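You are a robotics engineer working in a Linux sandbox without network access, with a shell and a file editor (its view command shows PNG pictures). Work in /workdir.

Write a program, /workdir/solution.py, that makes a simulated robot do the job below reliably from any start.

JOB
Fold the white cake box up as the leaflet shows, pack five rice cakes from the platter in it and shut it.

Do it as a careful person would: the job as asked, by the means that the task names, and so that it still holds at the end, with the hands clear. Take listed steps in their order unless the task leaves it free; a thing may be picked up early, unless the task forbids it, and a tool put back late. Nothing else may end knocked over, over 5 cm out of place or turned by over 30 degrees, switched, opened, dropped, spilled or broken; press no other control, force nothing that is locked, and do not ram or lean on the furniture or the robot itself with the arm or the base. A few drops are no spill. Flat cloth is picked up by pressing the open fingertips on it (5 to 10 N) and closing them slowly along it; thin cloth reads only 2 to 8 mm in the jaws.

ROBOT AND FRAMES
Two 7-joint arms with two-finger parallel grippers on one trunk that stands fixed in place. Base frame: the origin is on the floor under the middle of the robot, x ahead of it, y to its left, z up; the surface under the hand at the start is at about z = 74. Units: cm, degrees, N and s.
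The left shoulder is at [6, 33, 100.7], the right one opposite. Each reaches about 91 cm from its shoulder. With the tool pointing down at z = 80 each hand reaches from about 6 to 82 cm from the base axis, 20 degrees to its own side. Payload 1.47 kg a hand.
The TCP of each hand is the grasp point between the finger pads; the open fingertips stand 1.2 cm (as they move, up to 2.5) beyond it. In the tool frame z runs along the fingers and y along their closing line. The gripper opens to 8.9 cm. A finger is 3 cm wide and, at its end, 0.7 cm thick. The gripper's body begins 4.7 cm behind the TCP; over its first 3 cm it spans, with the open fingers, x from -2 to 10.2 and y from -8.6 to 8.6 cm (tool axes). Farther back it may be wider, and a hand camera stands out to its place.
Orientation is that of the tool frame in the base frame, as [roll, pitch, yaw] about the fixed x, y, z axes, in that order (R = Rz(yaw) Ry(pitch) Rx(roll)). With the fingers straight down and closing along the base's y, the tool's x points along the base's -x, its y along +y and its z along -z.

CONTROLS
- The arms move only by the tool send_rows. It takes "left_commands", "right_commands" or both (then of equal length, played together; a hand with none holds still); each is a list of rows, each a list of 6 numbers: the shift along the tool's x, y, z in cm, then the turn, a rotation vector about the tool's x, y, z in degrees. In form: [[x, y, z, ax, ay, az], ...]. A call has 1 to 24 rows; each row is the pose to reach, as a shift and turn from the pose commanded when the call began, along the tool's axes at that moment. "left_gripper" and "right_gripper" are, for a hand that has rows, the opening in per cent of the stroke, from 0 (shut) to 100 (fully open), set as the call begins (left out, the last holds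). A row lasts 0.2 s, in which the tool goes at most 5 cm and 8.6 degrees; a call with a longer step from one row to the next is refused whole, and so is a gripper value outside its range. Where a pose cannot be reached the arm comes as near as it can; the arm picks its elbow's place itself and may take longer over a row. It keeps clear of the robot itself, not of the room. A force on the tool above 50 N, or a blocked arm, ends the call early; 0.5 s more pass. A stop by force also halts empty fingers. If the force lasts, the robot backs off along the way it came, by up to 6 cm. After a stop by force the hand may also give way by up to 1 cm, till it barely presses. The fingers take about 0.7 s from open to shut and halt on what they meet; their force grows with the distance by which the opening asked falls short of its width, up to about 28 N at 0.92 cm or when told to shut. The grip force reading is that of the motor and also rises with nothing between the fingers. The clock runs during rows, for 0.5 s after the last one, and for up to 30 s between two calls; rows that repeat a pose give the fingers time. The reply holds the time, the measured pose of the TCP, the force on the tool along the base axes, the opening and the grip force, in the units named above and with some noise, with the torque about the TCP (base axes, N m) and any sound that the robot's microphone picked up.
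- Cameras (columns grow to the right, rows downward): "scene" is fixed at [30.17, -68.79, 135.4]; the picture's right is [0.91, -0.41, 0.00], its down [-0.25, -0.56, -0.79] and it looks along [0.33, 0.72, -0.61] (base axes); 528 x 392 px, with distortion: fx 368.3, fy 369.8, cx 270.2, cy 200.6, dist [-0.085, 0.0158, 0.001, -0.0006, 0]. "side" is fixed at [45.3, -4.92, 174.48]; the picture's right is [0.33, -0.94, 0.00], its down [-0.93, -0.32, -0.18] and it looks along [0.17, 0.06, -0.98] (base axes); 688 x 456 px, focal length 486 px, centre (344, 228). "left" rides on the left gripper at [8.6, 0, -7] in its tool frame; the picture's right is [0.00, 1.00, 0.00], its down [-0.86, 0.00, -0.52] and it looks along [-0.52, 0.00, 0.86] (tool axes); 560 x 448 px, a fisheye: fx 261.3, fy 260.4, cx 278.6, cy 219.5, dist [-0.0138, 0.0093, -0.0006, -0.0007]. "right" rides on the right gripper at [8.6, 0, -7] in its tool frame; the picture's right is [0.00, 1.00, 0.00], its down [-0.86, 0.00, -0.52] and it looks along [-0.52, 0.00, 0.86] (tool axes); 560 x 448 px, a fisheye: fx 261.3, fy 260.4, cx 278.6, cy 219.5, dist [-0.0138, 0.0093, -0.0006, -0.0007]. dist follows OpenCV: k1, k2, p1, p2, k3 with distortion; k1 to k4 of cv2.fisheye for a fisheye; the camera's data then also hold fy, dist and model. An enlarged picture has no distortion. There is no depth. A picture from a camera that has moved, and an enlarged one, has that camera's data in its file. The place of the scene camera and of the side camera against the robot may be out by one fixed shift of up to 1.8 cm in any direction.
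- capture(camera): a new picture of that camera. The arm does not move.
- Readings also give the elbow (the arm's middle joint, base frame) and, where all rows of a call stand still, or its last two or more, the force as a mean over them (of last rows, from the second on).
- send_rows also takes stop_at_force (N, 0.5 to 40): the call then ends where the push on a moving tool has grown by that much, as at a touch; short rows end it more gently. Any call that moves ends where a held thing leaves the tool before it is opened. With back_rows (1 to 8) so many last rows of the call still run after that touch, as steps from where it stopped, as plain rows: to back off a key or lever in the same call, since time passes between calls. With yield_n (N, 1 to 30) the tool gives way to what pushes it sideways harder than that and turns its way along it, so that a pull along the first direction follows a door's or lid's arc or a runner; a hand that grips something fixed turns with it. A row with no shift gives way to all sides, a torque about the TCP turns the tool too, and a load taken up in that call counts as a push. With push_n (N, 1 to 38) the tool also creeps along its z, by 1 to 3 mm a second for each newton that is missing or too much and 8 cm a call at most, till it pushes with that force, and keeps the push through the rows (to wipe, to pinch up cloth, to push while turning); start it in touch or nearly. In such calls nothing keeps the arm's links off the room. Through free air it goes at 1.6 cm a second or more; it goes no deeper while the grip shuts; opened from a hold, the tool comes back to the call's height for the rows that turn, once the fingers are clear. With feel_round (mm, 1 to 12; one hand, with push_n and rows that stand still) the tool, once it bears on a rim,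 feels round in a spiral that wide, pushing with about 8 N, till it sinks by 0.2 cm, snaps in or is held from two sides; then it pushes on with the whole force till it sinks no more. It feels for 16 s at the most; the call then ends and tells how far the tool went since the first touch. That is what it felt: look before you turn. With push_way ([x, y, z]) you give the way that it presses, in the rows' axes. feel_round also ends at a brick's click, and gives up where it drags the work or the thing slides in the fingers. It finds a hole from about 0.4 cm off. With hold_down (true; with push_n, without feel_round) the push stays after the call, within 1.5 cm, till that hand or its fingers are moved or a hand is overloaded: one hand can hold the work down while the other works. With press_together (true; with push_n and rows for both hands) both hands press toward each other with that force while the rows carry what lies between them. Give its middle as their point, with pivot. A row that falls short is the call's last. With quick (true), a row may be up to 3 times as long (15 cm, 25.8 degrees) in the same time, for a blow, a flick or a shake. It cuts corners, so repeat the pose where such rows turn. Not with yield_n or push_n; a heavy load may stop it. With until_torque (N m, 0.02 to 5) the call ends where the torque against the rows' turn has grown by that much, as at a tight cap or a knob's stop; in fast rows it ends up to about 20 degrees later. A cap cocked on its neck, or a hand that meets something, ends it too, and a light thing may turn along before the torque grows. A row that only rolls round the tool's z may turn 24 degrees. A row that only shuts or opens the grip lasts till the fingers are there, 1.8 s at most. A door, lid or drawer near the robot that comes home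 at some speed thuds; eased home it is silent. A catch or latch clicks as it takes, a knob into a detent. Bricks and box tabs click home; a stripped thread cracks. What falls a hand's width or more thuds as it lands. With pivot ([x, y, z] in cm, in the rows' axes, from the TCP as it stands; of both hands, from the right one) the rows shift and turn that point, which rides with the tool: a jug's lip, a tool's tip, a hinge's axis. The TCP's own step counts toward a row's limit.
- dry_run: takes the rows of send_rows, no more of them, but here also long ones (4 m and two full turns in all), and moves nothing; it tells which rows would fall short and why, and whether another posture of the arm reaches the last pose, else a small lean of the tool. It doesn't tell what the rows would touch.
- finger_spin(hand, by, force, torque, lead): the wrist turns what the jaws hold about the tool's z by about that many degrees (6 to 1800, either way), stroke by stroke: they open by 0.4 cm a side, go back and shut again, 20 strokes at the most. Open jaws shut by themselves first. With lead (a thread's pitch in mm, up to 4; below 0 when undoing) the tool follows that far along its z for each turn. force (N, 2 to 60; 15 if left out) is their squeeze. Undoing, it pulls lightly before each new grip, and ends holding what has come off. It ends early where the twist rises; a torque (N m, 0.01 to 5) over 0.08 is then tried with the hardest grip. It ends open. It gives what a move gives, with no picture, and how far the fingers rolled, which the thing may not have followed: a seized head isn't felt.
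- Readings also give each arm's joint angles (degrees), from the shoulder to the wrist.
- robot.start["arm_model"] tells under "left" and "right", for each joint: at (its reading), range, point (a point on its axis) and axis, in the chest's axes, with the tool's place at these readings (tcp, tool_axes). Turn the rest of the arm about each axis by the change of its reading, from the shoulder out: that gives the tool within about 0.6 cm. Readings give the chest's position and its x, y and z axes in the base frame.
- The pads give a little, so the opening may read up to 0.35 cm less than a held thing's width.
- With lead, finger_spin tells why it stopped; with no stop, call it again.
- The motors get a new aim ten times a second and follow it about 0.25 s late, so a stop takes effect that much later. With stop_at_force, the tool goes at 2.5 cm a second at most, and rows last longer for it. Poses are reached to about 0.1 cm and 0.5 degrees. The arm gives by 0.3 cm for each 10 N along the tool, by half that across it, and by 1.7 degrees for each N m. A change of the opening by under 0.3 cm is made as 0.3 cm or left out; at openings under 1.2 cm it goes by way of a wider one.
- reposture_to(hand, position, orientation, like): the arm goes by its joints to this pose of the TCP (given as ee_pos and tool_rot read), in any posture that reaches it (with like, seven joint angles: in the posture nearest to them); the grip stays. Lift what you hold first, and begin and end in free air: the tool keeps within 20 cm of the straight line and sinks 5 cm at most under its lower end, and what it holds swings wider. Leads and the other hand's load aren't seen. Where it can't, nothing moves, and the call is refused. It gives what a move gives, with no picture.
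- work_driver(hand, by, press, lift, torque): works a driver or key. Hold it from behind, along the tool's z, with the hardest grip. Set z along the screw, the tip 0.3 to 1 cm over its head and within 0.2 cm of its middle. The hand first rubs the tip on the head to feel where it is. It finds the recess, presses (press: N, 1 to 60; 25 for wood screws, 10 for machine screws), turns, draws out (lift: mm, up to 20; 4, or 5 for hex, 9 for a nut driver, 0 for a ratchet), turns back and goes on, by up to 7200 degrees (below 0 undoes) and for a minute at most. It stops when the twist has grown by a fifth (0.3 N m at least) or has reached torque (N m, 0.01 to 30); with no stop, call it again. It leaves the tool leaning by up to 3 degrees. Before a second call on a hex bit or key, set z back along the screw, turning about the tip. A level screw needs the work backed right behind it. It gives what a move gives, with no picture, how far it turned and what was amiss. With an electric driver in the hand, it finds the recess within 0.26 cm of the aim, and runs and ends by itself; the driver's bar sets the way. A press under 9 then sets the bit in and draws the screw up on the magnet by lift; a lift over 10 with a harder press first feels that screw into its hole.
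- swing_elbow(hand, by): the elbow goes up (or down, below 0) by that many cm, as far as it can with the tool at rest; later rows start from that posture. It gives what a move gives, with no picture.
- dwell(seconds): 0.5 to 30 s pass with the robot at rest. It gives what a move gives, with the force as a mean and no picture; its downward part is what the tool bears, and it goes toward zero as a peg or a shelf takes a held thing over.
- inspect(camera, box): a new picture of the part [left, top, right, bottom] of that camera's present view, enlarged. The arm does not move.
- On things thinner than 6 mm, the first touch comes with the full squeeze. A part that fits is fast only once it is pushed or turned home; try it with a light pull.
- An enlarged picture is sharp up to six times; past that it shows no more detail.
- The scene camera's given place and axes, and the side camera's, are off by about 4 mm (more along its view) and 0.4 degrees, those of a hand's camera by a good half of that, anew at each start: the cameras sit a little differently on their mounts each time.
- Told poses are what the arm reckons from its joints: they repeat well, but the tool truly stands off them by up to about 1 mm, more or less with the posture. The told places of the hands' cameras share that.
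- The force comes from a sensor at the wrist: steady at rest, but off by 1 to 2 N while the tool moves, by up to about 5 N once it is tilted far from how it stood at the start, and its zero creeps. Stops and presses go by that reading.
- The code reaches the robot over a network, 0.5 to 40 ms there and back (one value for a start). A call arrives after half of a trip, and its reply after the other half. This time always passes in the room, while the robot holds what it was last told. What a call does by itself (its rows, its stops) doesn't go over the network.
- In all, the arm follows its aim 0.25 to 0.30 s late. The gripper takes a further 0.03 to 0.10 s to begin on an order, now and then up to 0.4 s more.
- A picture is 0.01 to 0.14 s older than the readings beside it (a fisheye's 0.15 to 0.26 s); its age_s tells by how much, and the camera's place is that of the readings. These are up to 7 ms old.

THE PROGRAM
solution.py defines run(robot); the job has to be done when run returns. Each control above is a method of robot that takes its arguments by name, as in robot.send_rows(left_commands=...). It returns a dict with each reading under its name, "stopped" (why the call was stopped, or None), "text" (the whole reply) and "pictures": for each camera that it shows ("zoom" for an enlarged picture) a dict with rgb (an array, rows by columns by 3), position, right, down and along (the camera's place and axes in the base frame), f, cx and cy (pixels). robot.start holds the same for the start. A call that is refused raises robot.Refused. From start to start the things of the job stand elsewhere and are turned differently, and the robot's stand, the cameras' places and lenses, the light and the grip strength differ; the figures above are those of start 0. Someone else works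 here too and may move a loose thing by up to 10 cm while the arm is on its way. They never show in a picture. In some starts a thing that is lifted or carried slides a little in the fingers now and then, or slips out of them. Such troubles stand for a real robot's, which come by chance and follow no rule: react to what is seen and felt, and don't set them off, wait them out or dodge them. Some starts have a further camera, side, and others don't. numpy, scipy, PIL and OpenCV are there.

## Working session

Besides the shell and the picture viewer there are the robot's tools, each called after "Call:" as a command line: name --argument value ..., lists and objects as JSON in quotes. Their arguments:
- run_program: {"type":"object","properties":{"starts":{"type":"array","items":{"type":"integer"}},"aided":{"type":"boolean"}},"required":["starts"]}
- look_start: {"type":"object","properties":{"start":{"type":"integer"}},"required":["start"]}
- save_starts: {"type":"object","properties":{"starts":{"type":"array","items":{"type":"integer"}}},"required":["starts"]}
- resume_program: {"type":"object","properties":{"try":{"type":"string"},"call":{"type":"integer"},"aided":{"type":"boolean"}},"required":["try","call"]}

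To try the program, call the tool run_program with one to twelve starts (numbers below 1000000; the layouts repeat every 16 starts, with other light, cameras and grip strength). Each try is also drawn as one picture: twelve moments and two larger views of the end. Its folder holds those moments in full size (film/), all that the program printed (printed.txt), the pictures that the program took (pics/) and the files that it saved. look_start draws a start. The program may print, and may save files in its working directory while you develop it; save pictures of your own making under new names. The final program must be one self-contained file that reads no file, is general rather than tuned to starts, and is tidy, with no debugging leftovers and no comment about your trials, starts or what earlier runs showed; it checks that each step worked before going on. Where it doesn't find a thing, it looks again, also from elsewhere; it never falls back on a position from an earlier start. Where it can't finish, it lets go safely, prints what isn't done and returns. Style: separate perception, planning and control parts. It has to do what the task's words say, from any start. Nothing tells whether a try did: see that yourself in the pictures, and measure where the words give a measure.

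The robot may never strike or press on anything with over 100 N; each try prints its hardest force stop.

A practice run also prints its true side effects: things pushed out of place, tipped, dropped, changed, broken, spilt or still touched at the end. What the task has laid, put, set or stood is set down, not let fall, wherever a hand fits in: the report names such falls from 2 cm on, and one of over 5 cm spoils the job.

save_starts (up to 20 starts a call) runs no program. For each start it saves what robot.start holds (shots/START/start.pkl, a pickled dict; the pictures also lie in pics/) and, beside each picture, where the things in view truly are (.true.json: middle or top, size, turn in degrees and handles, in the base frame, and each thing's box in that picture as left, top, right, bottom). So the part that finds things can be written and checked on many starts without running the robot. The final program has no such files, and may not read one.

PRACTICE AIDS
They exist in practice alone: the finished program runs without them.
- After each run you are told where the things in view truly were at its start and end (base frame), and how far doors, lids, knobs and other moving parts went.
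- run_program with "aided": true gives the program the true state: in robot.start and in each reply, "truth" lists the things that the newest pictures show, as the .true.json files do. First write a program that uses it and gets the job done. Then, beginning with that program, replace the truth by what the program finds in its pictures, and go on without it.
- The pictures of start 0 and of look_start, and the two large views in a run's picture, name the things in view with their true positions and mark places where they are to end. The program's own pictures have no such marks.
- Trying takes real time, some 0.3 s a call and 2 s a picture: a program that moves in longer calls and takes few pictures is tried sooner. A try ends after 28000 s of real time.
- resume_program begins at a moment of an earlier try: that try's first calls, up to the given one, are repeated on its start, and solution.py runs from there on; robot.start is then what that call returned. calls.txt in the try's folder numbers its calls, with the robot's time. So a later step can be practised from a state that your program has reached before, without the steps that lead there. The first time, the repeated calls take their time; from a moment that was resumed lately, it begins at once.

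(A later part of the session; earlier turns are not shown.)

```bash
cd /workdir; cat src/20_perception.py
```

```text
# ======================================================================================
# Perception
#
# The card is told from the table by its tint, which shadows and sun leave nearly alone.
# ======================================================================================

NOMINAL_TABLE = 74.0
WOOD_TINT = 0.19          # by how much the table is warmer than the card
CELL = 0.5                # of the maps of the table
MAP_X, MAP_Y = np.arange(0, 110, CELL), np.arange(-75, 60, CELL)


def map_points(height):
    x, y = np.meshgrid(MAP_X, MAP_Y, indexing="ij")
    return np.dstack([x, y, np.full(x.shape, height)])


def map_index(points):
    return (points[..., :2] - (MAP_X[0], MAP_Y[0])) / CELL


def fill(mask, polygon, value=1):
    cv2.fillPoly(mask, [np.round(np.clip(polygon, -2000, 2000) * 16).astype(np.int32)], value, shift=4)


def grow(mask, radius):
    size = 2 * int(round(radius)) + 1
    return cv2.dilate(mask.astype(np.uint8), cv2.getStructuringElement(cv2.MORPH_ELLIPSE, (size, size))) > 0


class View:
    """The picture of a hand's fisheye camera, with what the robot hides masked out."""

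    def __init__(self, hand, picture, robot_spheres, mount):
        self.hand = hand
        self.mount = mount    # how the camera truly sits: shift and turn in its own axes
        self.centre = np.array(picture["position"], float)
        self.axes = np.array([picture[key] for key in ("right", "down", "along")], float)
        self.focal, self.middle = vec(picture["f"], picture["fy"]), vec(picture["cx"], picture["cy"])
        self.distortion = np.array(picture["dist"], float)
        self.rgb = cv2.GaussianBlur(picture["rgb"].astype(np.float32), (0, 0), 0.6)
        red, green, blue = cv2.split(self.rgb)
        self.clear = self.clear_part(robot_spheres)
        self.tint = (red - blue) / (red + blue + 10)
        wood = self.tint[(self.clear > 0) & (self.tint > 0.13) & (red > green)]
        self.tint -= (np.median(wood) if wood.size > 500 else 0.22) - WOOD_TINT
        self.purple = ((blue + red) / 2 - green) / (blue + green + 10) > 0.09
        self.purple &= (blue > 1.2 * green + 3) & (self.clear > 0)
        self.green = (green > 1.08 * red + 3) & (green > 1.08 * blue + 3)

    def clear_part(self, spheres):
        rows, columns = np.indices(self.rgb.shape[:2])
        inside = np.hypot(columns - self.middle[0], rows - self.middle[1]) < 1.06 * self.focal[0]
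        inside &= rows < self.middle[1] + 0.58 * self.focal[1]
        hidden = (~inside | grow(self.rgb.max(-1) < 28, 1)).astype(np.uint8)
        for *centre, radius in spheres:
            sight = np.array(centre) - self.centre
            if norm(sight) > radius + 2.5 and unit(sight) @ self.axes[2] > -0.2:
                u = unit(np.cross(sight, (0.1, 0.2, 1)))
                turns = np.arange(0, 360, 30)[:, None]
                ring = cos(turns) * u + sin(turns) * np.cross(unit(sight), u)
                fill(hidden, self.project(centre + ring * (radius * 1.12 + 0.15)))
        return (1 - hidden).astype(np.float32)

    def project(self, points, mount=None):
        mount = self.mount if mount is None else mount
        seen = ((points - self.centre) @ self.axes.T - mount[:3]) @ rotation(mount[3:])
        across = norm(seen[..., :2]) + 1e-9
        angle = np.arctan2(across, seen[..., 2])
        bent = 1 + np.polyval([*self.distortion[::-1], 0], np.minimum(angle, 1.4) ** 2)
        return self.middle + self.focal * seen[..., :2] * (angle * bent / across)[..., None]

    def sample(self, image, pixels):
        at = np.atleast_2d(pixels[..., 0]).astype(np.float32), np.atleast_2d(pixels[..., 1]).astype(np.float32)
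        return cv2.remap(image.astype(np.float32), *at, cv2.INTER_LINEAR).reshape(pixels.shape[:-1])

    def from_above(self, image, height):
        """An image of this view laid on the map, and which cells of the map it shows."""
        points = map_points(height)
        pixels = self.project(points)
        steep = (self.centre[2] - height) > 0.4 * norm(points - self.centre)
        return self.sample(image, pixels), (self.sample(self.clear, pixels) > 0.99) & steep

    def face(self, box, name):
        """The outline, in the box frame, of that face of a panel that is turned to the camera."""
        outer, inner = box.corners(name, 0), box.corners(name, CARD)
        return inner if (box.to_box(self.centre) - inner[0]) @ (inner[0] - outer[0]) > 0 else outer

    def silhouette(self, box):
        mask = np.zeros(self.clear.shape, np.uint8)
        for name in PANELS:
            fill(mask, self.project(box.to_base(along_polygon(self.face(box, name), 1.0))))
        return mask

    def shadow_map(self, box):
        """The cells of the map that the box covers or hides from this camera."""
        mask = np.zeros((len(MAP_X), len(MAP_Y)), np.uint8)
        for name in PANELS:
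            rays = box.to_base(box.corners(name)) - self.centre
            cast = self.centre + rays * ((box.table - self.centre[2]) / np.minimum(rays[:, 2:], -2))
            fill(mask, map_index(cast)[:, ::-1])
        return mask > 0


class Edges(NamedTuple):
    """Points of the box's outline and where one view shows them."""
    view: View
    points: np.ndarray    # in the box frame
    pixels: np.ndarray
    normals: np.ndarray   # in the picture, in cm for each pixel
    sought: int


def find_edges(view, box, reach, unsure):
    """Look for the step from card to table within `reach` of the box's expected outline."""
    points, tangents = [], []
    for name in PANELS:
        corners = view.face(box, name)
        for a, b in zip(corners, np.roll(corners, -1, 0)):
            loose = set(lineage(name)) & set(unsure)
            if norm(b - a) > 0.7 and (not loose or (max(a[2], b[2]) < CARD + 0.1 and box.angles[name] > 45)):
                count = max(1, int(norm(b - a) / 0.5) - 1)
                points.append(np.linspace(a, b, count + 2)[1:-1])
                tangents.append(np.tile(unit(b - a), (count, 1)))
    points, tangents = np.vstack(points), np.vstack(tangents)
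    pixels = view.project(box.to_base(points))
    normals = unit(view.project(box.to_base(points + 0.1 * tangents)) - pixels + 1e-9)[:, ::-1] * (1, -1)
    scale = view.focal[0] / norm(box.to_base(points) - view.centre)
    mask = view.silhouette(box)
    ahead, behind = (view.sample(mask, pixels + s * normals * (2 + 0.2 * scale[:, None])) for s in (1, -1))
    normals *= np.where(ahead > behind, -1, 1)[:, None]
    keep = (abs(ahead - behind) > 0.9) & (view.sample(view.clear, pixels) > 0.99)
    points, pixels, normals, scale = points[keep], pixels[keep], normals[keep], scale[keep]
    if not len(points):
        return Edges(view, points, pixels, normals, 0)

    steps = np.arange(-34, 34.1, 0.5)
    profile = pixels[:, None] + steps[:, None] * normals[:, None]
    tint, blue = view.sample(view.tint, profile), view.sample(view.rgb[..., 2], profile)
    inner, outer = (ndimage.uniform_filter1d(np.roll(tint, shift, 1), 5, axis=1) for shift in (6, -6))
    usable = ndimage.minimum_filter1d(view.sample(view.clear, profile), 17, axis=1) > 0.99
    usable &= abs(steps) < np.clip(reach * scale, 3, 29)[:, None]
    usable &= (inner < 0.4 * WOOD_TINT) & (outer - inner > 0.4 * WOOD_TINT)
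    fall = -ndimage.gaussian_filter1d(np.log(blue + 10), 1.2, axis=1, order=1)
    rows, best = np.arange(len(points)), np.argmax(np.where(usable, fall, -1), 1).clip(1, len(steps) - 2)
    before, peak, after = (fall[rows, best + k] for k in (-1, 0, 1))
    found = usable[rows, best] & (peak > 0.015) & (peak >= before) & (peak >= after)
    offset = steps[best] + 0.25 * (after - before) / np.maximum(2 * peak - before - after, 1e-6)
    seen = pixels + offset[:, None] * normals
    return Edges(view, points[found], seen[found], (normals / scale[:, None])[found], len(points))


def misfit(edges, box, mount=None):
    """How far, in cm, the box's outline lies from the edges that were seen."""
    return np.sum((edges.view.project(box.to_base(edges.points), mount) - edges.pixels) * edges.normals, 1)


def fit_box(views, box, unsure=(), reaches=(1.0, 0.5, 0.3)):
    """Refine the box's place; also gives how many edge points agree and what share they are."""
    guess = box.place
    for reach in reaches:
        found = [find_edges(view, box, reach, unsure) for view in views]

        def residuals(place):
            return np.concatenate([misfit(edges, box.at(place)) for edges in found]
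                                  + [(place - guess) * (0.1, 0.1, 0.1)])

        box = box.at(least_squares(residuals, box.place, loss="cauchy", f_scale=reach / 4).x)
    agreeing = sum(np.sum(abs(misfit(edges, box)) < 0.2) for edges in found)
    return box, agreeing, agreeing / max(1, sum(edges.sought for edges in found))


def calibrate(views, box):
    """From views of the flat blank, find the table's height and how the cameras truly sit."""
    def unpack(values):
        return Box(values[:3], values[3]), dict(zip(HANDS, values[4:].reshape(2, 6)))

    values = np.concatenate([box.place, [box.table], np.zeros(12)])
    for reach in (1.0, 0.5, 0.3):
        found = [find_edges(view, box, reach, ()) for view in views]

        def residuals(values):
            trial, mounts = unpack(values)
            return np.concatenate([misfit(edges, trial, mounts[edges.view.hand]) for edges in found]
                                  + [values[4:] * 0.2] * 8 + [[(values[3] - NOMINAL_TABLE) * 0.3]] * 8)

        values = least_squares(residuals, values, loss="soft_l1", f_scale=reach / 4).x
        box, mounts = unpack(values)
        for view in views:
            view.mount = mounts[view.hand]
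    return box, mounts


def search_box(views, box, yaws, radius):
    """The box's rough place: the best match of its silhouette within a radius and some yaws."""
    evidence = []
    for view in views:
        tint, shown = view.from_above(view.tint, box.table)
        coloured = view.from_above(view.green | view.purple, box.table)[0]
        evidence.append(np.clip(1 - 2 * np.maximum(tint / WOOD_TINT, coloured), -1, 1) * shown)
    if not any(box.angles.values()):
        views, evidence = views[:1], [sum(evidence)]
    i, j = np.round(map_index(box.origin)).astype(int)
    half = int(40 / CELL)
    anchor = map_points(0)[i, j, :2]
    near = norm(map_points(0)[..., :2] - anchor) <= radius
    best_score, best = -np.inf, box
    for yaw in yaws:
        score = 0
        for view, card in zip(views, evidence):
            shape = np.pad(view.shadow_map(box.at([*anchor, yaw])), half)[i:i + 2 * half + 1, j:j + 2 * half + 1]
            rim = shape & grow(~shape, 4)
            template = 0.15 * shape + rim - 1.0 * (grow(shape, 4) & ~shape)
            score = score + signal.fftconvolve(card, template[::-1, ::-1], "same")
        a, b = np.unravel_index(np.argmax(np.where(near, score, -np.inf)), near.shape)
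        if score[a, b] > best_score:
            best_score, best = score[a, b], box.at([MAP_X[a], MAP_Y[b], yaw])
    return best


class Site:
    """A map of the table: where it is free, and how high things stand on it."""

    def __init__(self, views, box):
        self.table = box.table
        wood = green = covered = np.zeros((len(MAP_X), len(MAP_Y)), bool)
        for view in views:
            tint, shown = view.from_above(view.tint, box.table)
            coloured, shown_higher = view.from_above(view.green | view.purple, box.table + PLATTER_HEIGHT)
            wood = wood | (shown & (tint > 0.55 * WOOD_TINT))
            green = green | (shown_higher & (coloured > 0.5))
            covered = covered | view.shadow_map(box)
        self.platter = self.largest(ndimage.binary_fill_holes(ndimage.binary_opening(green, iterations=2)))
        self.platter = grow(self.platter, 1.0 / CELL)
        wood = self.largest(ndimage.binary_opening(wood | covered | self.platter, iterations=2))
        wood = ndimage.binary_fill_holes(wood)
        before_table = ~np.maximum.accumulate(wood, 0) & wood.any(0)
        blocked = ~(ndimage.binary_closing(wood, iterations=3) | grow(before_table, 2))
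        self.height = np.minimum(1.5 * CELL * ndimage.distance_transform_edt(blocked), 35)
        self.height[self.platter] = PLATTER_HEIGHT + CAKE_HEIGHT
        blocked |= self.platter
        self.room = CELL * (ndimage.distance_transform_edt(~blocked) - ndimage.distance_transform_edt(blocked))
        self.support = CELL * ndimage.distance_transform_edt(~before_table)

    @staticmethod
    def largest(mask):
        labels, count = ndimage.label(mask)
        return labels == 1 + np.argmax(np.bincount(labels.ravel())[1:]) if count else mask

    @staticmethod
    def read(layer, points):
        return ndimage.map_coordinates(layer, np.moveaxis(map_index(points), -1, 0), order=1, mode="nearest")

    def headroom(self, postures, ignored=0.0):
        """For each pose, how far the arm stays above the things taller than `ignored`."""
        spheres = postures.spheres
        height = self.read(self.height, spheres)
        height[height < ignored + 0.05] = 0
        gaps = spheres[..., 2] - spheres[..., 3] - self.table - height
        return np.where((height > 0) | (spheres[..., 3] > 1), gaps, np.inf).min(1)


def find_cakes(view, height):
    """Middles of the cakes in a view, taking them to stand on a surface at that height."""
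    level = height + 0.6 * CAKE_HEIGHT
    purple = ndimage.binary_fill_holes(ndimage.binary_closing(view.purple, iterations=2))
    share, shown = view.from_above(purple, level)
    labels, count = ndimage.label(share > 0.3)
    points, cakes = map_points(level), []
    for label in range(1, count + 1):
        blob = labels == label
        area = share[blob].sum() * CELL ** 2 / (np.pi * CAKE_WIDTH ** 2 / 4)
        if 0.5 < area < 1.9 and shown[grow(blob, 1)].all():
            cakes.append(vec(*np.average(points[blob], 0, share[blob])[:2], height))
    return cakes
```

```bash
cd /workdir; cat src/30_planning.py
```

```text
# ======================================================================================
# Planning
#
# First the fingers' paths for each kind of fold, in the box frame; then the choice of
# hands, places and routes.
# ======================================================================================

HOVER = 7.0               # a hand waits this far back along its fingers
FOLDING_PLACE = vec(47, -12, 165)   # where both arms reach the walls well
CLOSING_PLACE = vec(47, -3, 165)    # and where they reach the lid well
OVERLOOK = {"left": Pose(vec(52, 22, 104), pointing_down(X)),
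            "right": Pose(vec(52, -20, 104), pointing_down(X))}
LOOKOUT = {"left": Pose(vec(44, 24, 100), pointing_down(Y)),
           "right": Pose(vec(44, -42, 100), pointing_down(-Y))}


def hover(pose, distance=HOVER):
    return pose.shifted(-distance * pose.R[:, 2])


class EdgeFold:
    """Paths of a pad that lifts a flat panel by its edge and bends it over."""

    WIDE, NARROW, TILT = 6.0, 2.5, 4.5

    def __init__(self, name, width, flip):
        self.name, self.width = name, width
        self.hinge, self.out = PANELS[name].hinge * (1, 1, 0), PANELS[name].out
        self.camera = flip * np.cross(self.out, Z)
        self.opening = self.WIDE
        self.start = self.pad(width + 0.8, 0.8)

    def pad(self, distance, height, opening=WIDE, tilt=TILT, side=1):
        R = pointing_down(self.camera, tilt, self.out)
        return pad_at(self.hinge + self.out * distance + Z * height, R, opening, side * self.out)

    def lifting(self, overtravel, top):
        arc = [(self.width * cos(a), self.width * sin(a) + 0.1) for a in np.arange(top, 2, -3)[::-1]]
        return [self.pad(d - overtravel, z) for d, z in [(self.width, 0.2), *arc]]

    def releasing(self):
        return [self.pad(self.width + 0.6, z) for z in (0.6 * self.width, 0.2)]

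    def raising(self):
        path = [(0.77, 0.04), (0.71, 0.17), (0.6, 0.33), (0.46, 0.46), (0.25, 0.48), (0.1, 0.5)]
        return [self.pad(d * self.width, z * self.width) for d, z in path]

    def bending(self, angle):
        arm = self.width - 0.95
        return self.pad(arm * cos(angle) + CARD / 2 * sin(angle),
                        arm * sin(angle) + CARD / 2 * (1 - cos(angle)), self.NARROW)

    def keys(self):
        wide = [hover(self.start), self.start, *self.lifting(1.2, 44)[::7], self.raising()[-1]]
        return [(wide, self.WIDE), ([self.bending(a) for a in (110, 150)], self.NARROW)]


class RollOver(EdgeFold):
    """Paths that stand the front wall up and roll the inner wall over the ears."""

    STRADDLE = 4.7

    def __init__(self, flip):
        super().__init__("front", WALL + WALL_TOP + INNER, flip)

    def curling(self):
        path = [(5.8, 5.8), (3.8, 6.8), (1.5, 7.3), (-1, 7.4)]
        return [self.pad(d, z, tilt=min(14, 8 + 3 * k)) for k, (d, z) in enumerate(path)]

    def letting_go(self):
        return [self.pad(d, z, tilt=14) for d, z in ((1.5, 7.4), (5, 7.6), (8, 9), (15, 9))]

    def straddling(self):
        path = [(11, 4), (7.2, 4.4), (5, 5.7), (3, 6.6), (1, 7.1), (-1, 7.1), (-3.2, 6.3)]
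        return [self.pad(d, z, self.STRADDLE, 30, -1) for d, z in path]

    def rolling(self):
        """Poses and openings that keep one finger behind the wall and turn the inner wall down."""
        steps = []
        for angle, tilt in ((0, 30), (20, 22), (40, 12), (55, 5)):
            d = -WALL_TOP * sin(45 + angle / 2) - 3.4 * cos(angle) - CARD / 2 * sin(angle)
            z = WALL + CARD / 2 + WALL_TOP * cos(45 + angle / 2) - 3.4 * sin(angle) + CARD / 2 * cos(angle)
            opening = (CARD / 2 - d) / cos(tilt)
            steps.append((self.pad(d, z, opening, tilt, -1), opening))
        return steps

    def pinch(self, height, opening):
        """Jaws over the double wall, with the outer finger on its outside."""
        return self.pad(CARD / 2, height, opening, 0)

    def keys(self):
        wide = [hover(self.start), self.start, *self.curling()[1::2], self.letting_go()[-1]]
        return [(wide, self.WIDE), (self.straddling()[::2], self.STRADDLE), ([self.pinch(0.9, 3)], 3)]


class EarFold:
    """Paths of open jaws that sweep an ear in and press it over, against its side wall."""

    OPENING, PEAK = 4.2, 148

    def __init__(self, side, end, flip):
        self.side, self.end, self.R = side, end, pointing_down(flip * Y)
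        self.opening = self.OPENING
        self.start = self.jaws(17.2, 12.3)
        self.pressing = 0.45 + EAR[end] * sin(self.PEAK)

    def jaws(self, across, along, opening=OPENING):
        return pad_at(vec(self.side * across, self.end * along, 2), self.R, opening, self.side * X)

    def sweeping(self):
        return [self.jaws(10.1, 12.3), self.jaws(10.1, 8), self.jaws(8.85, 6.5), self.pressed(self.OPENING)]

    def pressed(self, opening):
        return self.jaws(8.85, 8.3 - 0.8 * EAR[self.end], opening)

    def keys(self):
        return [([hover(self.start), self.start, *self.sweeping(), hover(self.pressed(3))], self.OPENING)]


class FlapLift:
    """Paths of a hand that takes the lid by its flap and lifts it off the table."""

    def __init__(self, flip):
        self.R = pointing_down(flip * X)
        self.opening = 5.5
        self.start = tips_at(vec(0, FLAP_Y + 1, 1.6), self.R, self.opening)

    def raised(self, angle):
        grip = tips_at(vec(0, FLAP_Y, 1.6), self.R)
        return grip.turned(PANELS["flap"].hinge, X * (-10 - 0.6 * angle)).turned(PANELS["back"].hinge, X * angle)

    def keys(self):
        return [([hover(self.start), self.start], self.opening), ([self.raised(a) for a in (30, 55)], 0)]


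class LidPush:
    """Paths of the hand behind the lid: one finger pushes the lid, the other backs the wall."""

    FORK, LEAN = 8.0, 50

    def __init__(self, flip):
        self.camera = flip * X
        self.opening = 0.0
        self.start = self.finger(FLAP_Y + 4, 3, self.LEAN, 0)

    def finger(self, y, z, lean, opening):
        return pad_at(vec(0, y, z), pointing_down(self.camera, lean, Y), opening, -Y)

    def standing_up(self):
        arc = [(10, 19.5), (20, 19), (30, 19), (40, 19), (50, 19), (60, 19), (70, 18.5), (80, 17), (88, 15)]
        return [self.finger(END_Y + r * cos(a), r * sin(a), self.LEAN, 0) for a, r in arc]

    def lowering(self, slope):
        """The pose that holds the lid at that angle over the tray."""
        arm = np.interp(slope, [0, 15, 45, 60, 92], [7.7, 7.5, 7.1, 7.3, 10])
        ahead, up = arm * cos(slope) - CARD / 2 * sin(slope), arm * sin(slope) + CARD / 2 * (1 + cos(slope))
        lean = min(self.LEAN, bearing(vec(ahead + 0.2, up + 0.8)))
        return self.finger(END_Y - ahead, WALL + up, lean, self.FORK)

    def keys(self):
        return [([self.start, *self.standing_up()[::4]], 0), ([self.lowering(a) for a in (92, 45, 0)], self.FORK)]


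class FlapTuck:
    """Paths of the hand before the box: it holds the tray down and tucks the flap in."""

    def __init__(self, flip):
        self.R = pointing_down(flip * X, 27, -Y)
        self.opening = 0.0
        self.start = lowest_at(vec(0, FRONT_Y, RIM_Z + 0.4), self.R)

    def corner(self, y, z):
        """The pose that puts the fingertips' rear edge there."""
        return tips_at(vec(0, y, z) - self.R[:, 1] * np.sign(self.R[1, 1]) * FINGER_THICKNESS, self.R)

    def aside(self):
        return [self.corner(FRONT_Y + 0.3, RIM_Z + 1.7), self.corner(FRONT_Y - 6, RIM_Z + 2.5)]

    def tucking(self, slope, angle):
        """The pose that holds the flap folded by `angle` when the lid has that slope."""
        way = slope - angle
        return self.corner(END_Y - LID * cos(slope) - 2.3 * cos(way) + CARD / 2 * sin(way),
                           WALL + CARD / 2 + LID * sin(slope) + 2.3 * sin(way) + CARD / 2 * cos(way))

    def above_flap(self, slope):
        return [self.corner(FRONT_Y - 6, 13.5), self.tucking(slope, 25).shifted(Z * 2)]

    def keys(self):
        return [([hover(self.start), self.start, *self.aside(), *self.above_flap(22)], 0)]


class Pinch:
    """Jaws that take a standing wall, to slide the box by it."""

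    def __init__(self, name, flip):
        out = PANELS[name].out
        wall = vec(0, FRONT_Y, 2.2) if name == "front" else vec(*PANELS[name].hinge[:2], 2.0)
        self.R = pointing_down(flip * np.cross(out, Z))
        self.opening = 4.0
        self.start = tips_at(wall + 0.3 * out * (name != "front"), self.R, self.opening)
        self.grip = tips_at(wall, self.R)

    def keys(self):
        return [([hover(self.start), self.start], self.opening)]


class Team(NamedTuple):
    """One hand works while the other holds the box down."""
    hand: str
    task: object
    hold: Pose
    margin: float


class Planner:
    """Chooses hands, poses and routes that keep the arms in reach and clear."""

    def __init__(self, site):
        self.site = site

    @staticmethod
    def box_spheres(box):
        """Small spheres over those parts of the box that stand up from the table."""
        points = [vec(0, 0, -100)[None]]
        for name in PANELS:
            corners = box.corners(name)
            middle = corners.mean(0)
            for size in (1, 0.75, 0.5, 0.25) if name == "lid" else (1,):
                points.append(along_polygon(middle + size * (corners - middle), 1.2))
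        points = np.vstack(points)
        points = box.to_base(points[abs(points[:, 2]) > 0.8])
        return np.column_stack([points, np.full(len(points), CARD / 2)])

    def margin(self, postures):
        """For each pose, how far it stays from the arm's limits and the things on the table."""
        return np.minimum(postures.ease, 2 * self.site.headroom(postures))

    def sweep(self, hand, task, box):
        """The least margin of a hand over a task's key poses, and the room that it takes."""
        postures = [Postures(hand, [box.pose(pose) for pose in poses], opening) for poses, opening in task.keys()]
        margin = min(min(self.margin(each).min(), 4) - 0.002 * abs(each.roll).max() for each in postures)
        return margin, np.vstack([each.spheres for each in postures])

    def choose_hand(self, box, tasks, hands=HANDS):
        return max(itertools.product(hands, tasks), key=lambda option: self.sweep(*option, box)[0])

    def choose_pair(self, box, rear_tasks, front_tasks):
        """A hand for the lid with its task, and the other hand's task at the front wall."""
        def margin(option):
            hand, rear, front = option
            return min(self.sweep(hand, rear, box)[0], self.sweep(OTHER[hand], front, box)[0])
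        return max(itertools.product(HANDS, rear_tasks, front_tasks), key=margin)

    def choose_team(self, box, tasks, spot):
        """The best team for one of some tasks, with the other hand pressing on a spot."""
        stances = [(lean, pointing_down(heading(camera), lean, heading(towards)))
                   for lean in (0, 14, 27) for towards in range(0, 360, 45 if lean else 360)
                   for camera in range(0, 360, 30)]
        holds = [lowest_at(vec(*spot, CARD + 0.4), R) for _, R in stances]
        awkward = 0.02 * np.array([lean for lean, _ in stances])
        walls, best = self.box_spheres(box), None
        for hand in HANDS:
            down, up = (Postures(OTHER[hand], [box.pose(hover(hold, back)) for hold in holds]) for back in (0, HOVER))
            own = np.min([self.margin(down), self.margin(up), 2 * down.gap_to(walls) + 1], 0)
            for task in tasks:
                margin, room = self.sweep(hand, task, box)
                if best and margin < best.margin:
                    continue
                score = np.minimum(np.min([own, down.gap_to(room), up.gap_to(room) + 0.5], 0), margin)
                score = score - awkward - 0.002 * abs(down.roll)
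                if not best or score.max() > best.margin:
                    best = Team(hand, task, holds[np.argmax(score)], score.max())
        return best

    def work_place(self, box, wanted):
        """The free place nearest to the wanted one, with the whole box on the table."""
        outline = box.at([0, 0, wanted[2]]).to_base(box.edge_points(2.0))
        shifts = np.array(list(itertools.product(np.arange(-6, 6.1, 0.5), np.arange(-16, 10.1, 0.5), [0])))
        points = outline + (shifts + wanted * (1, 1, 0))[:, None]
        lack = np.maximum(3.5 - self.site.read(self.site.room, points).min(1), 0)
        lack += np.maximum(2.5 - self.site.read(self.site.support, points).min(1), 0)
        return wanted + shifts[np.argmin(norm(shifts) + 5 * lack)]

    def slide(self, box, goal, pinches):
        """A hand, its pinch and the places through which it slides the box to a goal."""
        goal = vec(*goal[:2], box.place[2] + wrap(goal[2] - box.place[2]))
        outline, travel = box.edge_points(1.5), goal - box.place
        ways = []
        for dx, dy, share in itertools.product(range(-12, 13, 4), range(-16, 17, 4), (0.1, 0.5, 0.9)):
            via = box.place + travel * (0.5, 0.5, share) + (dx, dy, 0)
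            places = np.vstack([np.linspace(box.place, via, 12), np.linspace(via, goal, 12)[1:]])
            points = np.array([box.at(place).to_base(outline) for place in places])
            room = np.minimum(self.site.read(self.site.room, points), points[..., 0] - 13).min(1)
            length = norm(np.diff(places[:, :2], axis=0)).sum() + 10 * abs(share - 0.5)
            ways.append((0.05 * length + np.sum(np.maximum(2.5 - room, 0) ** 2), places))
        best = None
        for (cost, places), hand, pinch in itertools.product(sorted(ways, key=lambda way: way[0])[:25], HANDS, pinches):
            postures = Postures(hand, [box.at(place).pose(pinch.grip) for place in places])
            margin = min(self.margin(postures).min(), self.sweep(hand, pinch, box)[0])
            cost += 5 * max(2 - margin, 0) ** 2 + 1000 * (abs(np.diff(postures.roll)).max() > 90)
            if not best or cost < best[0]:
                best = cost, hand, pinch, places
        return best[1:]

    @staticmethod
    def crossing(hand, start, goal, roll):
        """Poses between two poses that roll the wrist, now at `roll`, the way it can go."""
        def outward(p, tilt):
            return bearing(p - SHOULDER[hand] + 22 * rotation(tilt)[:, 2])

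        def split(pose):
            axis = np.cross(-Z, pose.R[:, 2])
            tilt = axis / max(norm(axis), 1e-9) * np.degrees(np.arccos(np.clip(-pose.R[2, 2], -1, 1)))
            return tilt, wrap(bearing(rotation(-tilt) @ pose.R[:, 0]) - outward(pose.p, tilt))

        (tilt0, roll0), (tilt1, roll1) = split(start), split(goal)
        roll0 += 360 * round((roll - roll0) / 360)
        count = int(max(abs(roll1 - roll0) / 7, norm(goal.p - start.p) / 3, norm(tilt1 - tilt0) / 4)) + 1
        poses = []
        for share in np.arange(1, count + 1) / count:
            p, tilt = start.p + share * (goal.p - start.p), tilt0 + share * (tilt1 - tilt0)
            camera = heading(outward(p, tilt) + roll0 + share * (roll1 - roll0))
            poses.append(Pose(p, rotation(tilt) @ pointing_down(camera)))
        return poses

    def route(self, hand, start, goal, roll, opening, other, walls):
        """The cost, the least gap and the poses of the best way up, over and down to a goal."""
        options = []
        for height in (0, 12, 16, 21, 27, 33):
            up, over = (pose.shifted(Z * max(0, self.site.table + height - pose.p[2])) for pose in (start, goal))
            poses = [start.shifted(rise) for rise in np.linspace(0, up.p - start.p, 4)[1:] if rise[2] > 0]
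            poses += self.crossing(hand, up, over, roll)
            poses += [goal.shifted(rise) for rise in np.linspace(over.p - goal.p, 0, 4)[1:] if over.p[2] > goal.p[2]]
            postures = Postures(hand, poses, opening)
            gaps = np.min([postures.gap_to(other), postures.gap_to(walls), self.site.headroom(postures)], 0)
            reach = (64.5 - postures.stretch).min()
            cost = np.sum(np.maximum(2 - gaps, 0) ** 2) + 10 * max(1 - reach, 0) ** 2 + 0.03 * len(poses)
            options.append((cost, gaps.min(), poses))
        return min(options, key=lambda option: option[0])

    def routes(self, box, poses, rolls, openings, goals):
        """Legs (hand, poses) that bring the hands to their goals, one hand at a time."""
        direct = [list(order) for order in itertools.permutations(goals.items())]
        detours = [[(hand, LOOKOUT[hand])] + order for hand in HANDS for order in direct if order[0][0] != hand]
        walls, best = self.box_spheres(box), None
        for order in direct + detours:
            now, rolled, legs, total, least = dict(poses), dict(rolls), [], 0, np.inf
            for hand, goal in order:
                other = Postures(OTHER[hand], [now[OTHER[hand]]], openings[OTHER[hand]]).spheres
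                cost, gap, way = self.route(hand, now[hand], goal, rolled[hand], openings[hand], other, walls)
                now[hand], rolled[hand] = goal, 0
                legs, total, least = legs + [(hand, way)], total + cost + 1, min(least, gap)
            if not best or total < best[0]:
                best = total, least, legs
        return best[1:]

    @staticmethod
    def cake_grip(cake, R):
        return tips_at(cake + Z * (0.7 + FINGER_WIDTH / 4 * abs(R[2, 0])), R, CAKE_WIDTH)

    @staticmethod
    def cake_room(pose, opening, others):
        """How far the fingers of a grip stay from the other cakes."""
        if not len(others):
            return np.inf
        tips = [pose.p + pose.R @ (x, y * (opening / 2 + FINGER_THICKNESS), 2) for x in (-1.5, 0, 1.5) for y in (-1, 1)]
        return cdist(np.array(tips)[:, :2], np.array(others)[:, :2]).min() - CAKE_WIDTH / 2

    def cake_place(self, box, packed):
        """A free place on the box's floor: one of the neat ones if possible."""
        spare = list(itertools.product(np.arange(-5, 5.1, 0.5), np.arange(-3.4, 4.4, 0.5)))

        def room(place):
            point = box.to_base(vec(*place, CARD))
            fingers = self.cake_room(self.cake_grip(point, box.axes @ pointing_down(X)), 5, packed)
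            return min([fingers + 0.3] + [norm((point - cake)[:2]) - CAKE_WIDTH for cake in packed])

        return next((place for place in CAKE_PLACES if room(place) > 0.2), None) or max(spare, key=room)

    def cake_move(self, box, cake, others, place):
        """The hand, its axes at the cake and its axes in the box frame at the place."""
        best = None
        for hand, lean in itertools.product(HANDS, (0, 15, -15, 30, -30)):
            grips = [pointing_down(heading(a), lean, heading(a)) for a in range(0, 360, 20)]
            poses = [self.cake_grip(cake, R) for R in grips]
            down, up = (Postures(hand, [hover(pose, back) for pose in poses], 6.5) for back in (0, HOVER))
            room = [3 * self.cake_room(pose, 6.5, others) for pose in poses]
            leaflet = self.site.headroom(down, PLATTER_HEIGHT + CAKE_HEIGHT)
            score = np.min([down.ease, up.ease, room, 2 * leaflet, 2 * down.gap_to(self.box_spheres(box))], 0)
            for flip in (1, -1):
                R = pointing_down(flip * X, lean, flip * X)
                there = Postures(hand, [box.pose(self.cake_grip(vec(*place, CARD), R))])
                total = np.minimum(np.minimum(score, there.ease[0]), 3)
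                total = total - 0.05 * abs(lean) - 0.004 * abs(down.roll - there.roll[0])
                if not best or total.max() > best[0]:
                    best = total.max(), hand, grips[np.argmax(total)], R
        return best[1:]

    def carrying(self, hand, box, start, goal, roll):
        """Poses that carry a cake from its grip to its place, as low as the way allows."""
        def at_height(pose, height):
            return pose.shifted(Z * (goal.p[2] - CARD + height - pose.p[2]))

        poses = []
        for pose in [start, *self.crossing(hand, start, goal, roll)]:
            near = np.all(abs(box.to_box(pose.p)[:2]) < vec(SIDE_X, END_Y) + 8)
            poses.append(at_height(pose, RIM_Z + 0.9 if near else PLATTER_HEIGHT + CAKE_HEIGHT + 0.9))
        return poses
```

```bash
cd /workdir; cat src/40_arms.py src/50_job.py
```

```text
# ======================================================================================
# Control of the arms
# ======================================================================================

MAX_ROWS = 24


class Arms:
    """Sends the hands along paths of poses and keeps the robot's latest readings."""

    def __init__(self, robot):
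        self.robot, self.readings = robot, dict(robot.start)
        self.aim = {hand: self.pose(hand) for hand in HANDS}
        self.clicks = 0
        self.carrier = None   # the hand that holds a cake

    def call(self, control, **arguments):
        try:
            reply = getattr(self.robot, control)(**arguments)
        except self.robot.Refused as refusal:
            raise Setback(f"{control} was refused: {refusal}") from refusal
        self.readings.update(reply)
        self.clicks += sum(line.count("click") for line in reply["text"].splitlines() if "heard" in line)
        return reply

    def pose(self, hand):
        turn = Rotation.from_euler("xyz", self.readings[f"{hand}_tool_rot"], degrees=True)
        return Pose(vec(*self.readings[f"{hand}_ee_pos"]), turn.as_matrix())

    def force(self, hand):
        return vec(*self.readings[f"{hand}_wrist_force"])

    def opening(self, hand):
        return self.readings[f"{hand}_gripper_width"]

    def squeeze(self, hand):
        return self.readings[f"{hand}_grasp_force"]

    def roll(self, hand):
        return self.readings[f"{hand}_joint angles"][6] * (1 if hand == "left" else -1)

    def posture(self, hand):
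        return Postures(hand, [self.pose(hand)], self.opening(hand))

    def spheres(self):
        return np.vstack([self.posture(hand).spheres[0] for hand in HANDS])

    def rows(self, paths, step, turn):
        """Paths of equal length cut into rows, each with a pose for every moving hand."""
        rows, last = [], self.aim
        for poses in zip(*paths.values()):
            goal = dict(zip(paths, poses))
            shifts = {hand: goal[hand].p - last[hand].p for hand in paths}
            turns = {hand: rotation_vector(goal[hand].R @ last[hand].R.T) for hand in paths}
            count = 1 + int(max(max(norm(shifts[hand]) / step, norm(turns[hand]) / turn) for hand in paths))
            for share in np.arange(1, count + 1) / count:
                rows.append({hand: Pose(last[hand].p + share * shifts[hand],
                                        rotation(share * turns[hand]) @ last[hand].R) for hand in paths})
            last = goal
        return rows

    def send(self, rows, openings, options):
        arguments = {f"{hand}_gripper": float(np.clip(100 * width / STROKE, 0, 100)) for hand, width in openings.items()}
        for hand in rows[0]:
            p, R = self.aim[hand]
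            arguments[f"{hand}_commands"] = [
                [*((row[hand].p - p) @ R).tolist(), *rotation_vector(R.T @ row[hand].R).tolist()] for row in rows]
        return self.call("send_rows", **arguments, **options)

    def move(self, paths, step=3.0, turn=7.0, openings=None, **options):
        """Play the hands' paths together.  Gives False if a touch ended them early."""
        rows, openings, restarts = self.rows(paths, step, turn), openings or {}, 0
        while rows:
            batch, rows = rows[:MAX_ROWS], rows[MAX_ROWS:]
            reply = self.send(batch, openings, options)
            stopped, short = reply["stopped"], "out of reach" in reply["text"]
            self.aim.update({hand: self.pose(hand) for hand in paths} if stopped or short else batch[-1])
            if stopped and "left the tool" in stopped and restarts < 4:
                if self.carrier in paths and self.squeeze(self.carrier) < LEAST_SQUEEZE:
                    raise Setback("the cake slipped")
                done = int(re.search(r"row (\d+)|$", stopped).group(1) or 1) - 1
                rows, restarts = batch[min(done, len(batch) - 1):] + rows, restarts + 1
            elif stopped and "as much as was asked" in stopped:
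                return False
            elif stopped:
                raise Setback(stopped)
            elif short and any(self.misses(hand, batch[-1][hand]) for hand in paths):
                raise Setback("a pose is out of reach")
            else:
                openings = {}
            if rows and (stopped or short):
                rows = self.rows({hand: [row[hand] for row in rows] for hand in paths}, step + 0.1, turn + 0.1)
        return True

    def misses(self, hand, goal):
        pose = self.pose(hand)
        return norm(pose.p - goal.p) > 1.0 or norm(rotation_vector(pose.R @ goal.R.T)) > 4

    def grip(self, hand, opening):
        self.move({hand: [self.aim[hand]] * 3}, openings={hand: opening})

    def travel(self, hand, poses, opening=None):
        """Go through free air with the elbow up, and come to rest."""
        elbow, wanted = vec(*self.readings[f"{hand}_elbow"]), self.posture(hand).elbow[0]
        if norm(wanted - elbow) > 2.5 and wanted[2] - elbow[2] > 0.3:
            self.call("swing_elbow", hand=hand, by=float(max(1.0, wanted[2] - elbow[2])))
            self.aim[hand] = self.pose(hand)
        self.move({hand: poses + poses[-1:]}, 4.0, 8.3, {} if opening is None else {hand: opening})
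        self.aim[hand] = self.pose(hand)

    def press(self, hand, force):
        """Press straight down, and keep pressing until this hand is moved again."""
        pose = self.aim[hand]
        self.move({hand: [pose] * 5}, push_n=force, hold_down=True, push_way=(-Z @ pose.R).tolist())

    def withdraw(self, hand, distance=HOVER):
        """Rise a little, then draw back along the fingers."""
        risen = self.aim[hand].shifted(Z * 1.5)
        self.move({hand: [risen] + [hover(risen, distance - 1.5)] * 2})
        self.aim[hand] = self.pose(hand)

    def wait(self, seconds):
        self.call("dwell", seconds=seconds)
# ======================================================================================
# Control of the job
# ======================================================================================

CREASE_TIME = 9           # seconds for which a crease is held bent, so that it sets
LEAST_SQUEEZE = 0.8       # grip force that shows a cake between the fingers
CAKE_SQUEEZE = 2.8        # enough to carry a cake, and far from denting it
TRIES = 4


class Job:
    """The steps of the job, and the looks and moves that they share."""

    def __init__(self, robot):
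        self.arms = Arms(robot)
        self.mounts = dict.fromkeys(HANDS, np.zeros(6))
        self.box = self.planner = None
        self.unsure = set()   # creases whose angle isn't known
        self.packed = []      # places of the packed cakes, in the box frame

    # ---- looking

    def view(self, hand):
        picture = self.arms.call("capture", camera=hand)["pictures"][hand]
        return View(hand, picture, self.arms.spheres(), self.mounts[hand])

    def locate(self, hands=HANDS):
        """Find the box anew; gives the views and how far it lies from where it was thought to be."""
        views, before = [self.view(hand) for hand in hands], self.box
        rough = search_box(views, before, before.place[2] + np.arange(-48, 49, 4), 14)
        box, count, share = max((fit_box(views, guess, self.unsure) for guess in (before, rough)), key=lambda fit: fit[1])
        if count < 20 or share < 0.3:
            raise Setback("the box isn't seen")
        self.box = box
        return views, box.distance_to(before)

    def confirm(self, tolerance=1.5):
        if self.locate()[1] > tolerance:
            raise Setback("the box has moved")

    def survey(self):
        start = self.arms.robot.start["pictures"]
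        views = [View(hand, start[hand], self.arms.spheres(), self.mounts[hand]) for hand in HANDS]
        for poses in (OVERLOOK, LOOKOUT):
            for hand in reversed(HANDS):
                self.arms.travel(hand, Planner.crossing(hand, self.arms.aim[hand], poses[hand], self.arms.roll(hand)))
            views += [self.view(hand) for hand in HANDS]
        box = search_box(views, Box((50, -10, 0), NOMINAL_TABLE), range(0, 360, 3), 50)
        self.box, self.mounts = calibrate(views, fit_box(views, box, reaches=(2, 1))[0])
        self.planner = Planner(Site(views, self.box))

    # ---- moving

    def go_to(self, goals, openings=None):
        """Bring hands through free air to poses in the base frame."""
        arms, openings = self.arms, openings or {}
        widths = {hand: max(arms.opening(hand), openings.get(hand, 0)) for hand in HANDS}
        goals = {hand: goal for hand, goal in goals.items() if hand in openings or arms.misses(hand, goal)}
        if goals:
            gap, legs = self.planner.routes(self.box, arms.aim, {hand: arms.roll(hand) for hand in HANDS}, widths, goals)
            for hand, poses in legs:
                arms.travel(hand, poses, openings.get(hand))

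    def approach(self, starts, openings):
        """Hover over poses in the box frame, any other hand out of the way, and look again."""
        self.go_to({**LOOKOUT, **{hand: self.box.pose(hover(pose)) for hand, pose in starts.items()}}, openings)
        self.confirm()

    def follow(self, hand, poses, step, opening=None, **options):
        """Move a hand through poses in the box frame."""
        openings = {} if opening is None else {hand: opening}
        return self.arms.move({hand: [self.box.pose(pose) for pose in poses]}, step, openings=openings, **options)

    def feel(self, hand, poses, limit=12, step=0.5):
        """The same, slowly, on a way that should be free."""
        if not self.follow(hand, poses, step, stop_at_force=limit):
            raise Setback("a finger met something on its way")

    def descend(self, hand, pose):
        self.follow(hand, [hover(pose)], 3)
        self.feel(hand, [pose])

    def engage(self, team, force):
        """Hold the box down with one hand and bring the other to the start of its task."""
        helper = OTHER[team.hand]
        self.approach({team.hand: team.task.start, helper: team.hold}, {team.hand: team.task.opening, helper: 0})
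        self.descend(helper, team.hold)
        self.arms.press(helper, force)
        self.confirm()
        self.descend(team.hand, team.task.start)

    def disengage(self, hand, angles):
        """Take the working hand away, then the one that holds the box."""
        self.arms.withdraw(hand)
        if self.arms.misses(OTHER[hand], LOOKOUT[OTHER[hand]]):
            self.arms.withdraw(OTHER[hand])
        self.box = self.box.folded(angles)
        self.unsure -= set(angles)
        self.locate()

    def bring_to(self, wanted):
        """Slide the box, by a wall that stands, to where the next step is in reach."""
        for _ in range(TRIES):
            goal = self.planner.work_place(self.box, wanted)
            if self.box.distance_to(self.box.at(goal)) < 3:
                return
            walls = [name for name in (("side", 1), ("side", -1), "front") if self.box.angles[name] > 70]
            pinches = [Pinch(name, flip) for name in walls for flip in (1, -1)]
            hand, pinch, places = self.planner.slide(self.box, goal, pinches)
            self.approach({hand: pinch.start}, {hand: pinch.opening})
            self.descend(hand, pinch.start)
            self.follow(hand, [pinch.grip] * 3, 1, opening=0)
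            self.arms.move({hand: [self.box.at(place).pose(pinch.grip) for place in places]}, 1.5, 4)
            self.box = self.box.at(places[-1])
            self.arms.grip(hand, pinch.opening)
            self.disengage(hand, {})
        raise Setback("the box doesn't stay where it is put")

    # ---- folding

    def lift_edge(self, hand, fold, push, top):
        """Seat a fingertip on the table, press its pad against a panel's edge and lift the edge."""
        free, out = self.arms.force(hand), self.box.axes @ fold.out
        self.unsure.add(fold.name)
        for height in np.arange(-0.1, -0.55, -0.1):
            self.follow(hand, [fold.pad(fold.width + 0.7, height)], 0.3)
            if (self.arms.force(hand) - free)[2] > 2:
                break
        overtravel, lack = 1.2, 0
        for _ in range(3):
            overtravel += min(0.8, lack / 10)
            self.follow(hand, [fold.pad(fold.width - overtravel, height)], 0.4)
            lack = push - (self.arms.force(hand) - free) @ out
            if lack < 2:
                break
        give = (self.arms.pose(hand).p - self.arms.aim[hand].p) @ out + (self.arms.opening(hand) - fold.WIDE) / 2
        self.follow(hand, fold.lifting(overtravel, top), 0.45)
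        if lack < push / 2:
            self.box = self.box.at(self.box.place + 0.75 * (give - overtravel) * out)

    def fold_by_edge(self, team, peak, rest):
        hand, fold = team.hand, team.task
        self.engage(team, 30)
        self.lift_edge(hand, fold, 15, 44)
        self.follow(hand, fold.releasing(), 0.8)
        self.follow(hand, fold.raising(), 0.45)
        self.follow(hand, [fold.bending(angle) for angle in np.linspace(80, peak, 10)], 0.5, fold.NARROW)
        self.arms.wait(CREASE_TIME)
        self.follow(hand, [fold.bending(angle) for angle in np.linspace(peak, rest - 20, 6)], 1)
        self.disengage(hand, {fold.name: rest})

    def edge_team(self, name, width, spot):
        return self.planner.choose_team(self.box, [EdgeFold(name, width, flip) for flip in (1, -1)], spot)

    def fold_side(self):
        flat = [side for side in (1, -1) if self.box.angles["side", side] < 70]
        if len(flat) < 2:
            self.bring_to(FOLDING_PLACE)
        teams = [self.edge_team(("side", side), WALL, (-5 * side, 0)) for side in flat]
        self.fold_by_edge(max(teams, key=lambda team: team.margin), 154, 88)

    def fold_ear(self, side, end):
        self.bring_to(FOLDING_PLACE)
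        team = self.planner.choose_team(self.box, [EarFold(side, end, flip) for flip in (1, -1)], (0, -5.5 * end))
        hand, fold = team.hand, team.task
        self.engage(team, 20)
        self.unsure.add(("ear", side, end))
        self.follow(hand, fold.sweeping(), 0.9)
        self.follow(hand, [fold.pressed(fold.pressing)] * 2, 0.9, fold.pressing)
        self.arms.wait(CREASE_TIME)
        self.disengage(hand, {("ear", side, end): 88})

    def roll_front(self):
        self.bring_to(FOLDING_PLACE)
        team = self.planner.choose_team(self.box, [RollOver(flip) for flip in (1, -1)], (0, 5.5))
        hand, roll = team.hand, team.task
        self.engage(team, 30)
        self.lift_edge(hand, roll, 11, 7)
        self.follow(hand, [roll.pad(roll.width + 0.8, 1.3), roll.start], 0.6)
        self.lift_edge(hand, roll, 11, 24)
        self.follow(hand, roll.curling(), 0.6)
        self.arms.wait(6)
        self.follow(hand, roll.letting_go(), 1.2)
        self.follow(hand, roll.straddling()[:1], 2, roll.STRADDLE)
        self.follow(hand, roll.straddling(), 0.7)
        for pose, opening in roll.rolling():
            self.follow(hand, [pose], 0.4, opening, turn=3)
        for height in (0.9, 2.2):
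            self.follow(hand, [roll.pinch(height, 3)], 0.4, 3)
            self.follow(hand, [roll.pinch(height, 1)] * 4, 0.5, 0)
            self.arms.grip(hand, 3)
        if not self.arms.clicks:
            raise Setback("the tabs haven't clicked home")
        self.disengage(hand, {"front": 90, "top": 82, "inner": 98, ("side", 1): 89, ("side", -1): 89})

    def fold_wing(self, side):
        self.bring_to(CLOSING_PLACE)
        self.fold_by_edge(self.edge_team(("wing", side), TUCK, (-4.5 * side, 22)), 165, 92)

    def fold_flap(self):
        self.bring_to(CLOSING_PLACE)
        self.fold_by_edge(self.edge_team("flap", TUCK, (0, 16.5)), 116, 64)

    def lid_team(self, task):
        self.bring_to(CLOSING_PLACE)
        hand, rear, front = self.planner.choose_pair(self.box, [task(1), task(-1)], [FlapTuck(1), FlapTuck(-1)])
        self.engage(Team(hand, rear, front.start, 0), 15)
        self.unsure.add("back")
        return hand, rear, front

    def lift_lid(self):
        hand, lift, _ = self.lid_team(FlapLift)
        self.follow(hand, [lift.raised(0)] * 3, 0.5, 0)
        self.follow(hand, [lift.raised(angle) for angle in range(5, 56, 5)], 1.2)
        self.arms.wait(6)
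        self.follow(hand, [lift.raised(angle) for angle in range(50, 29, -5)], 1.2)
        self.arms.grip(hand, 3)
        self.disengage(hand, {"back": 17})

    def raise_lid(self):
        hand, push, _ = self.lid_team(LidPush)
        self.follow(hand, push.standing_up(), 1.5)
        self.arms.wait(6)
        self.follow(hand, push.standing_up()[:1:-1], 1.5)
        self.disengage(hand, {"back": 52})

    def shut_lid(self):
        hand, push, tuck = self.lid_team(LidPush)
        helper = OTHER[hand]
        self.follow(hand, push.standing_up(), 1.5)
        self.follow(hand, [push.lowering(slope) for slope in (92, 80, 70, 60, 45)], 1, push.FORK)
        self.follow(helper, tuck.aside(), 2)
        self.arms.aim[helper] = self.arms.pose(helper)
        self.follow(hand, [push.lowering(slope) for slope in (40, 35, 30, 25, 22)], 0.5)
        self.follow(helper, tuck.above_flap(22), 2)
        self.follow(helper, [tuck.tucking(22, angle) for angle in (30, 55, 70, 85, 103)], 0.5)
        slopes = (20, 18, 16, 14, 12.5)
        if not self.arms.move({hand: [self.box.pose(push.lowering(slope)) for slope in slopes],
                               helper: [self.box.pose(tuck.tucking(slope, 103)) for slope in slopes]}, stop_at_force=15):
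            raise Setback("the lid is caught")
        self.follow(helper, [tuck.corner(FRONT_Y - 1.2, RIM_Z + 1.5), tuck.aside()[-1]], 0.5)
        self.feel(hand, [push.lowering(slope) for slope in (9, 6, 3, 0, -2)], 20, 0.4)
        self.arms.wait(10)
        self.disengage(hand, {"back": 90, "lid": 90, "flap": 90, ("wing", 1): 90, ("wing", -1): 90})

    # ---- packing

    def pack_cake(self):
        arms = self.arms
        self.go_to(LOOKOUT)
        views, _ = self.locate()
        level = self.box.table + PLATTER_HEIGHT
        cakes = [cake for cake in find_cakes(views[0], level) if np.any(abs(self.box.to_box(cake)[:2]) > 9)]
        if not cakes:
            raise Setback("no cake is seen")
        cake = min(cakes, key=lambda cake: cake[0])
        others = [other for other in cakes if other is not cake]
        place = self.planner.cake_place(self.box, [self.box.to_base(point) for point in self.packed])
        hand, taking, placing = self.planner.cake_move(self.box, cake, others, place)
        self.go_to({hand: hover(self.planner.cake_grip(cake, taking))}, {hand: 6.5})
        seen = min(find_cakes(self.view(hand), level), key=lambda seen: norm(seen - cake), default=None)
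        if seen is None or norm(seen - cake) > 2:
            raise Setback("the cake has moved")
        grip = self.planner.cake_grip(seen, taking)
        arms.move({hand: [hover(grip)]})
        if not arms.move({hand: [grip]}, 0.5, stop_at_force=5):
            raise Setback("a finger met something beside the cake")
        for opening in (4.3, 3.95, 3.62, 3.3):
            arms.grip(hand, opening)
            if opening < 3.7 and arms.squeeze(hand) > CAKE_SQUEEZE:
                break
        goal = self.box.pose(self.planner.cake_grip(vec(*place, CARD), placing))
        arms.carrier = hand
        way = self.planner.carrying(hand, self.box, grip, goal, arms.roll(hand))
        arms.move({hand: way[:1]}, 1)
        arms.move({hand: way + way[-1:]}, 2.5)
        self.confirm()
        self.feel(hand, [self.planner.cake_grip(vec(*place, CARD), placing)], 6)
        arms.carrier = None
        arms.grip(hand, 5)
        arms.withdraw(hand, 9)
        self.packed.append(vec(*place, CARD))

    def rest(self):
        self.go_to(LOOKOUT)
        self.locate()


def plan_steps(job):
    steps = [("find the box", job.survey)] + [("fold up a side wall", job.fold_side)] * 2
    steps += [("fold in an ear", partial(job.fold_ear, side, end)) for end in (-1, 1) for side in (1, -1)]
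    steps += [("roll the front wall over the ears", job.roll_front)]
    steps += [("fold in a wing", partial(job.fold_wing, side)) for side in (1, -1)]
    steps += [("fold in the flap", job.fold_flap), ("lift the lid", job.lift_lid), ("raise the lid", job.raise_lid)]
    steps += [("pack a cake", job.pack_cake)] * CAKES
    return steps + [("shut the lid", job.shut_lid), ("rest", job.rest)]
```

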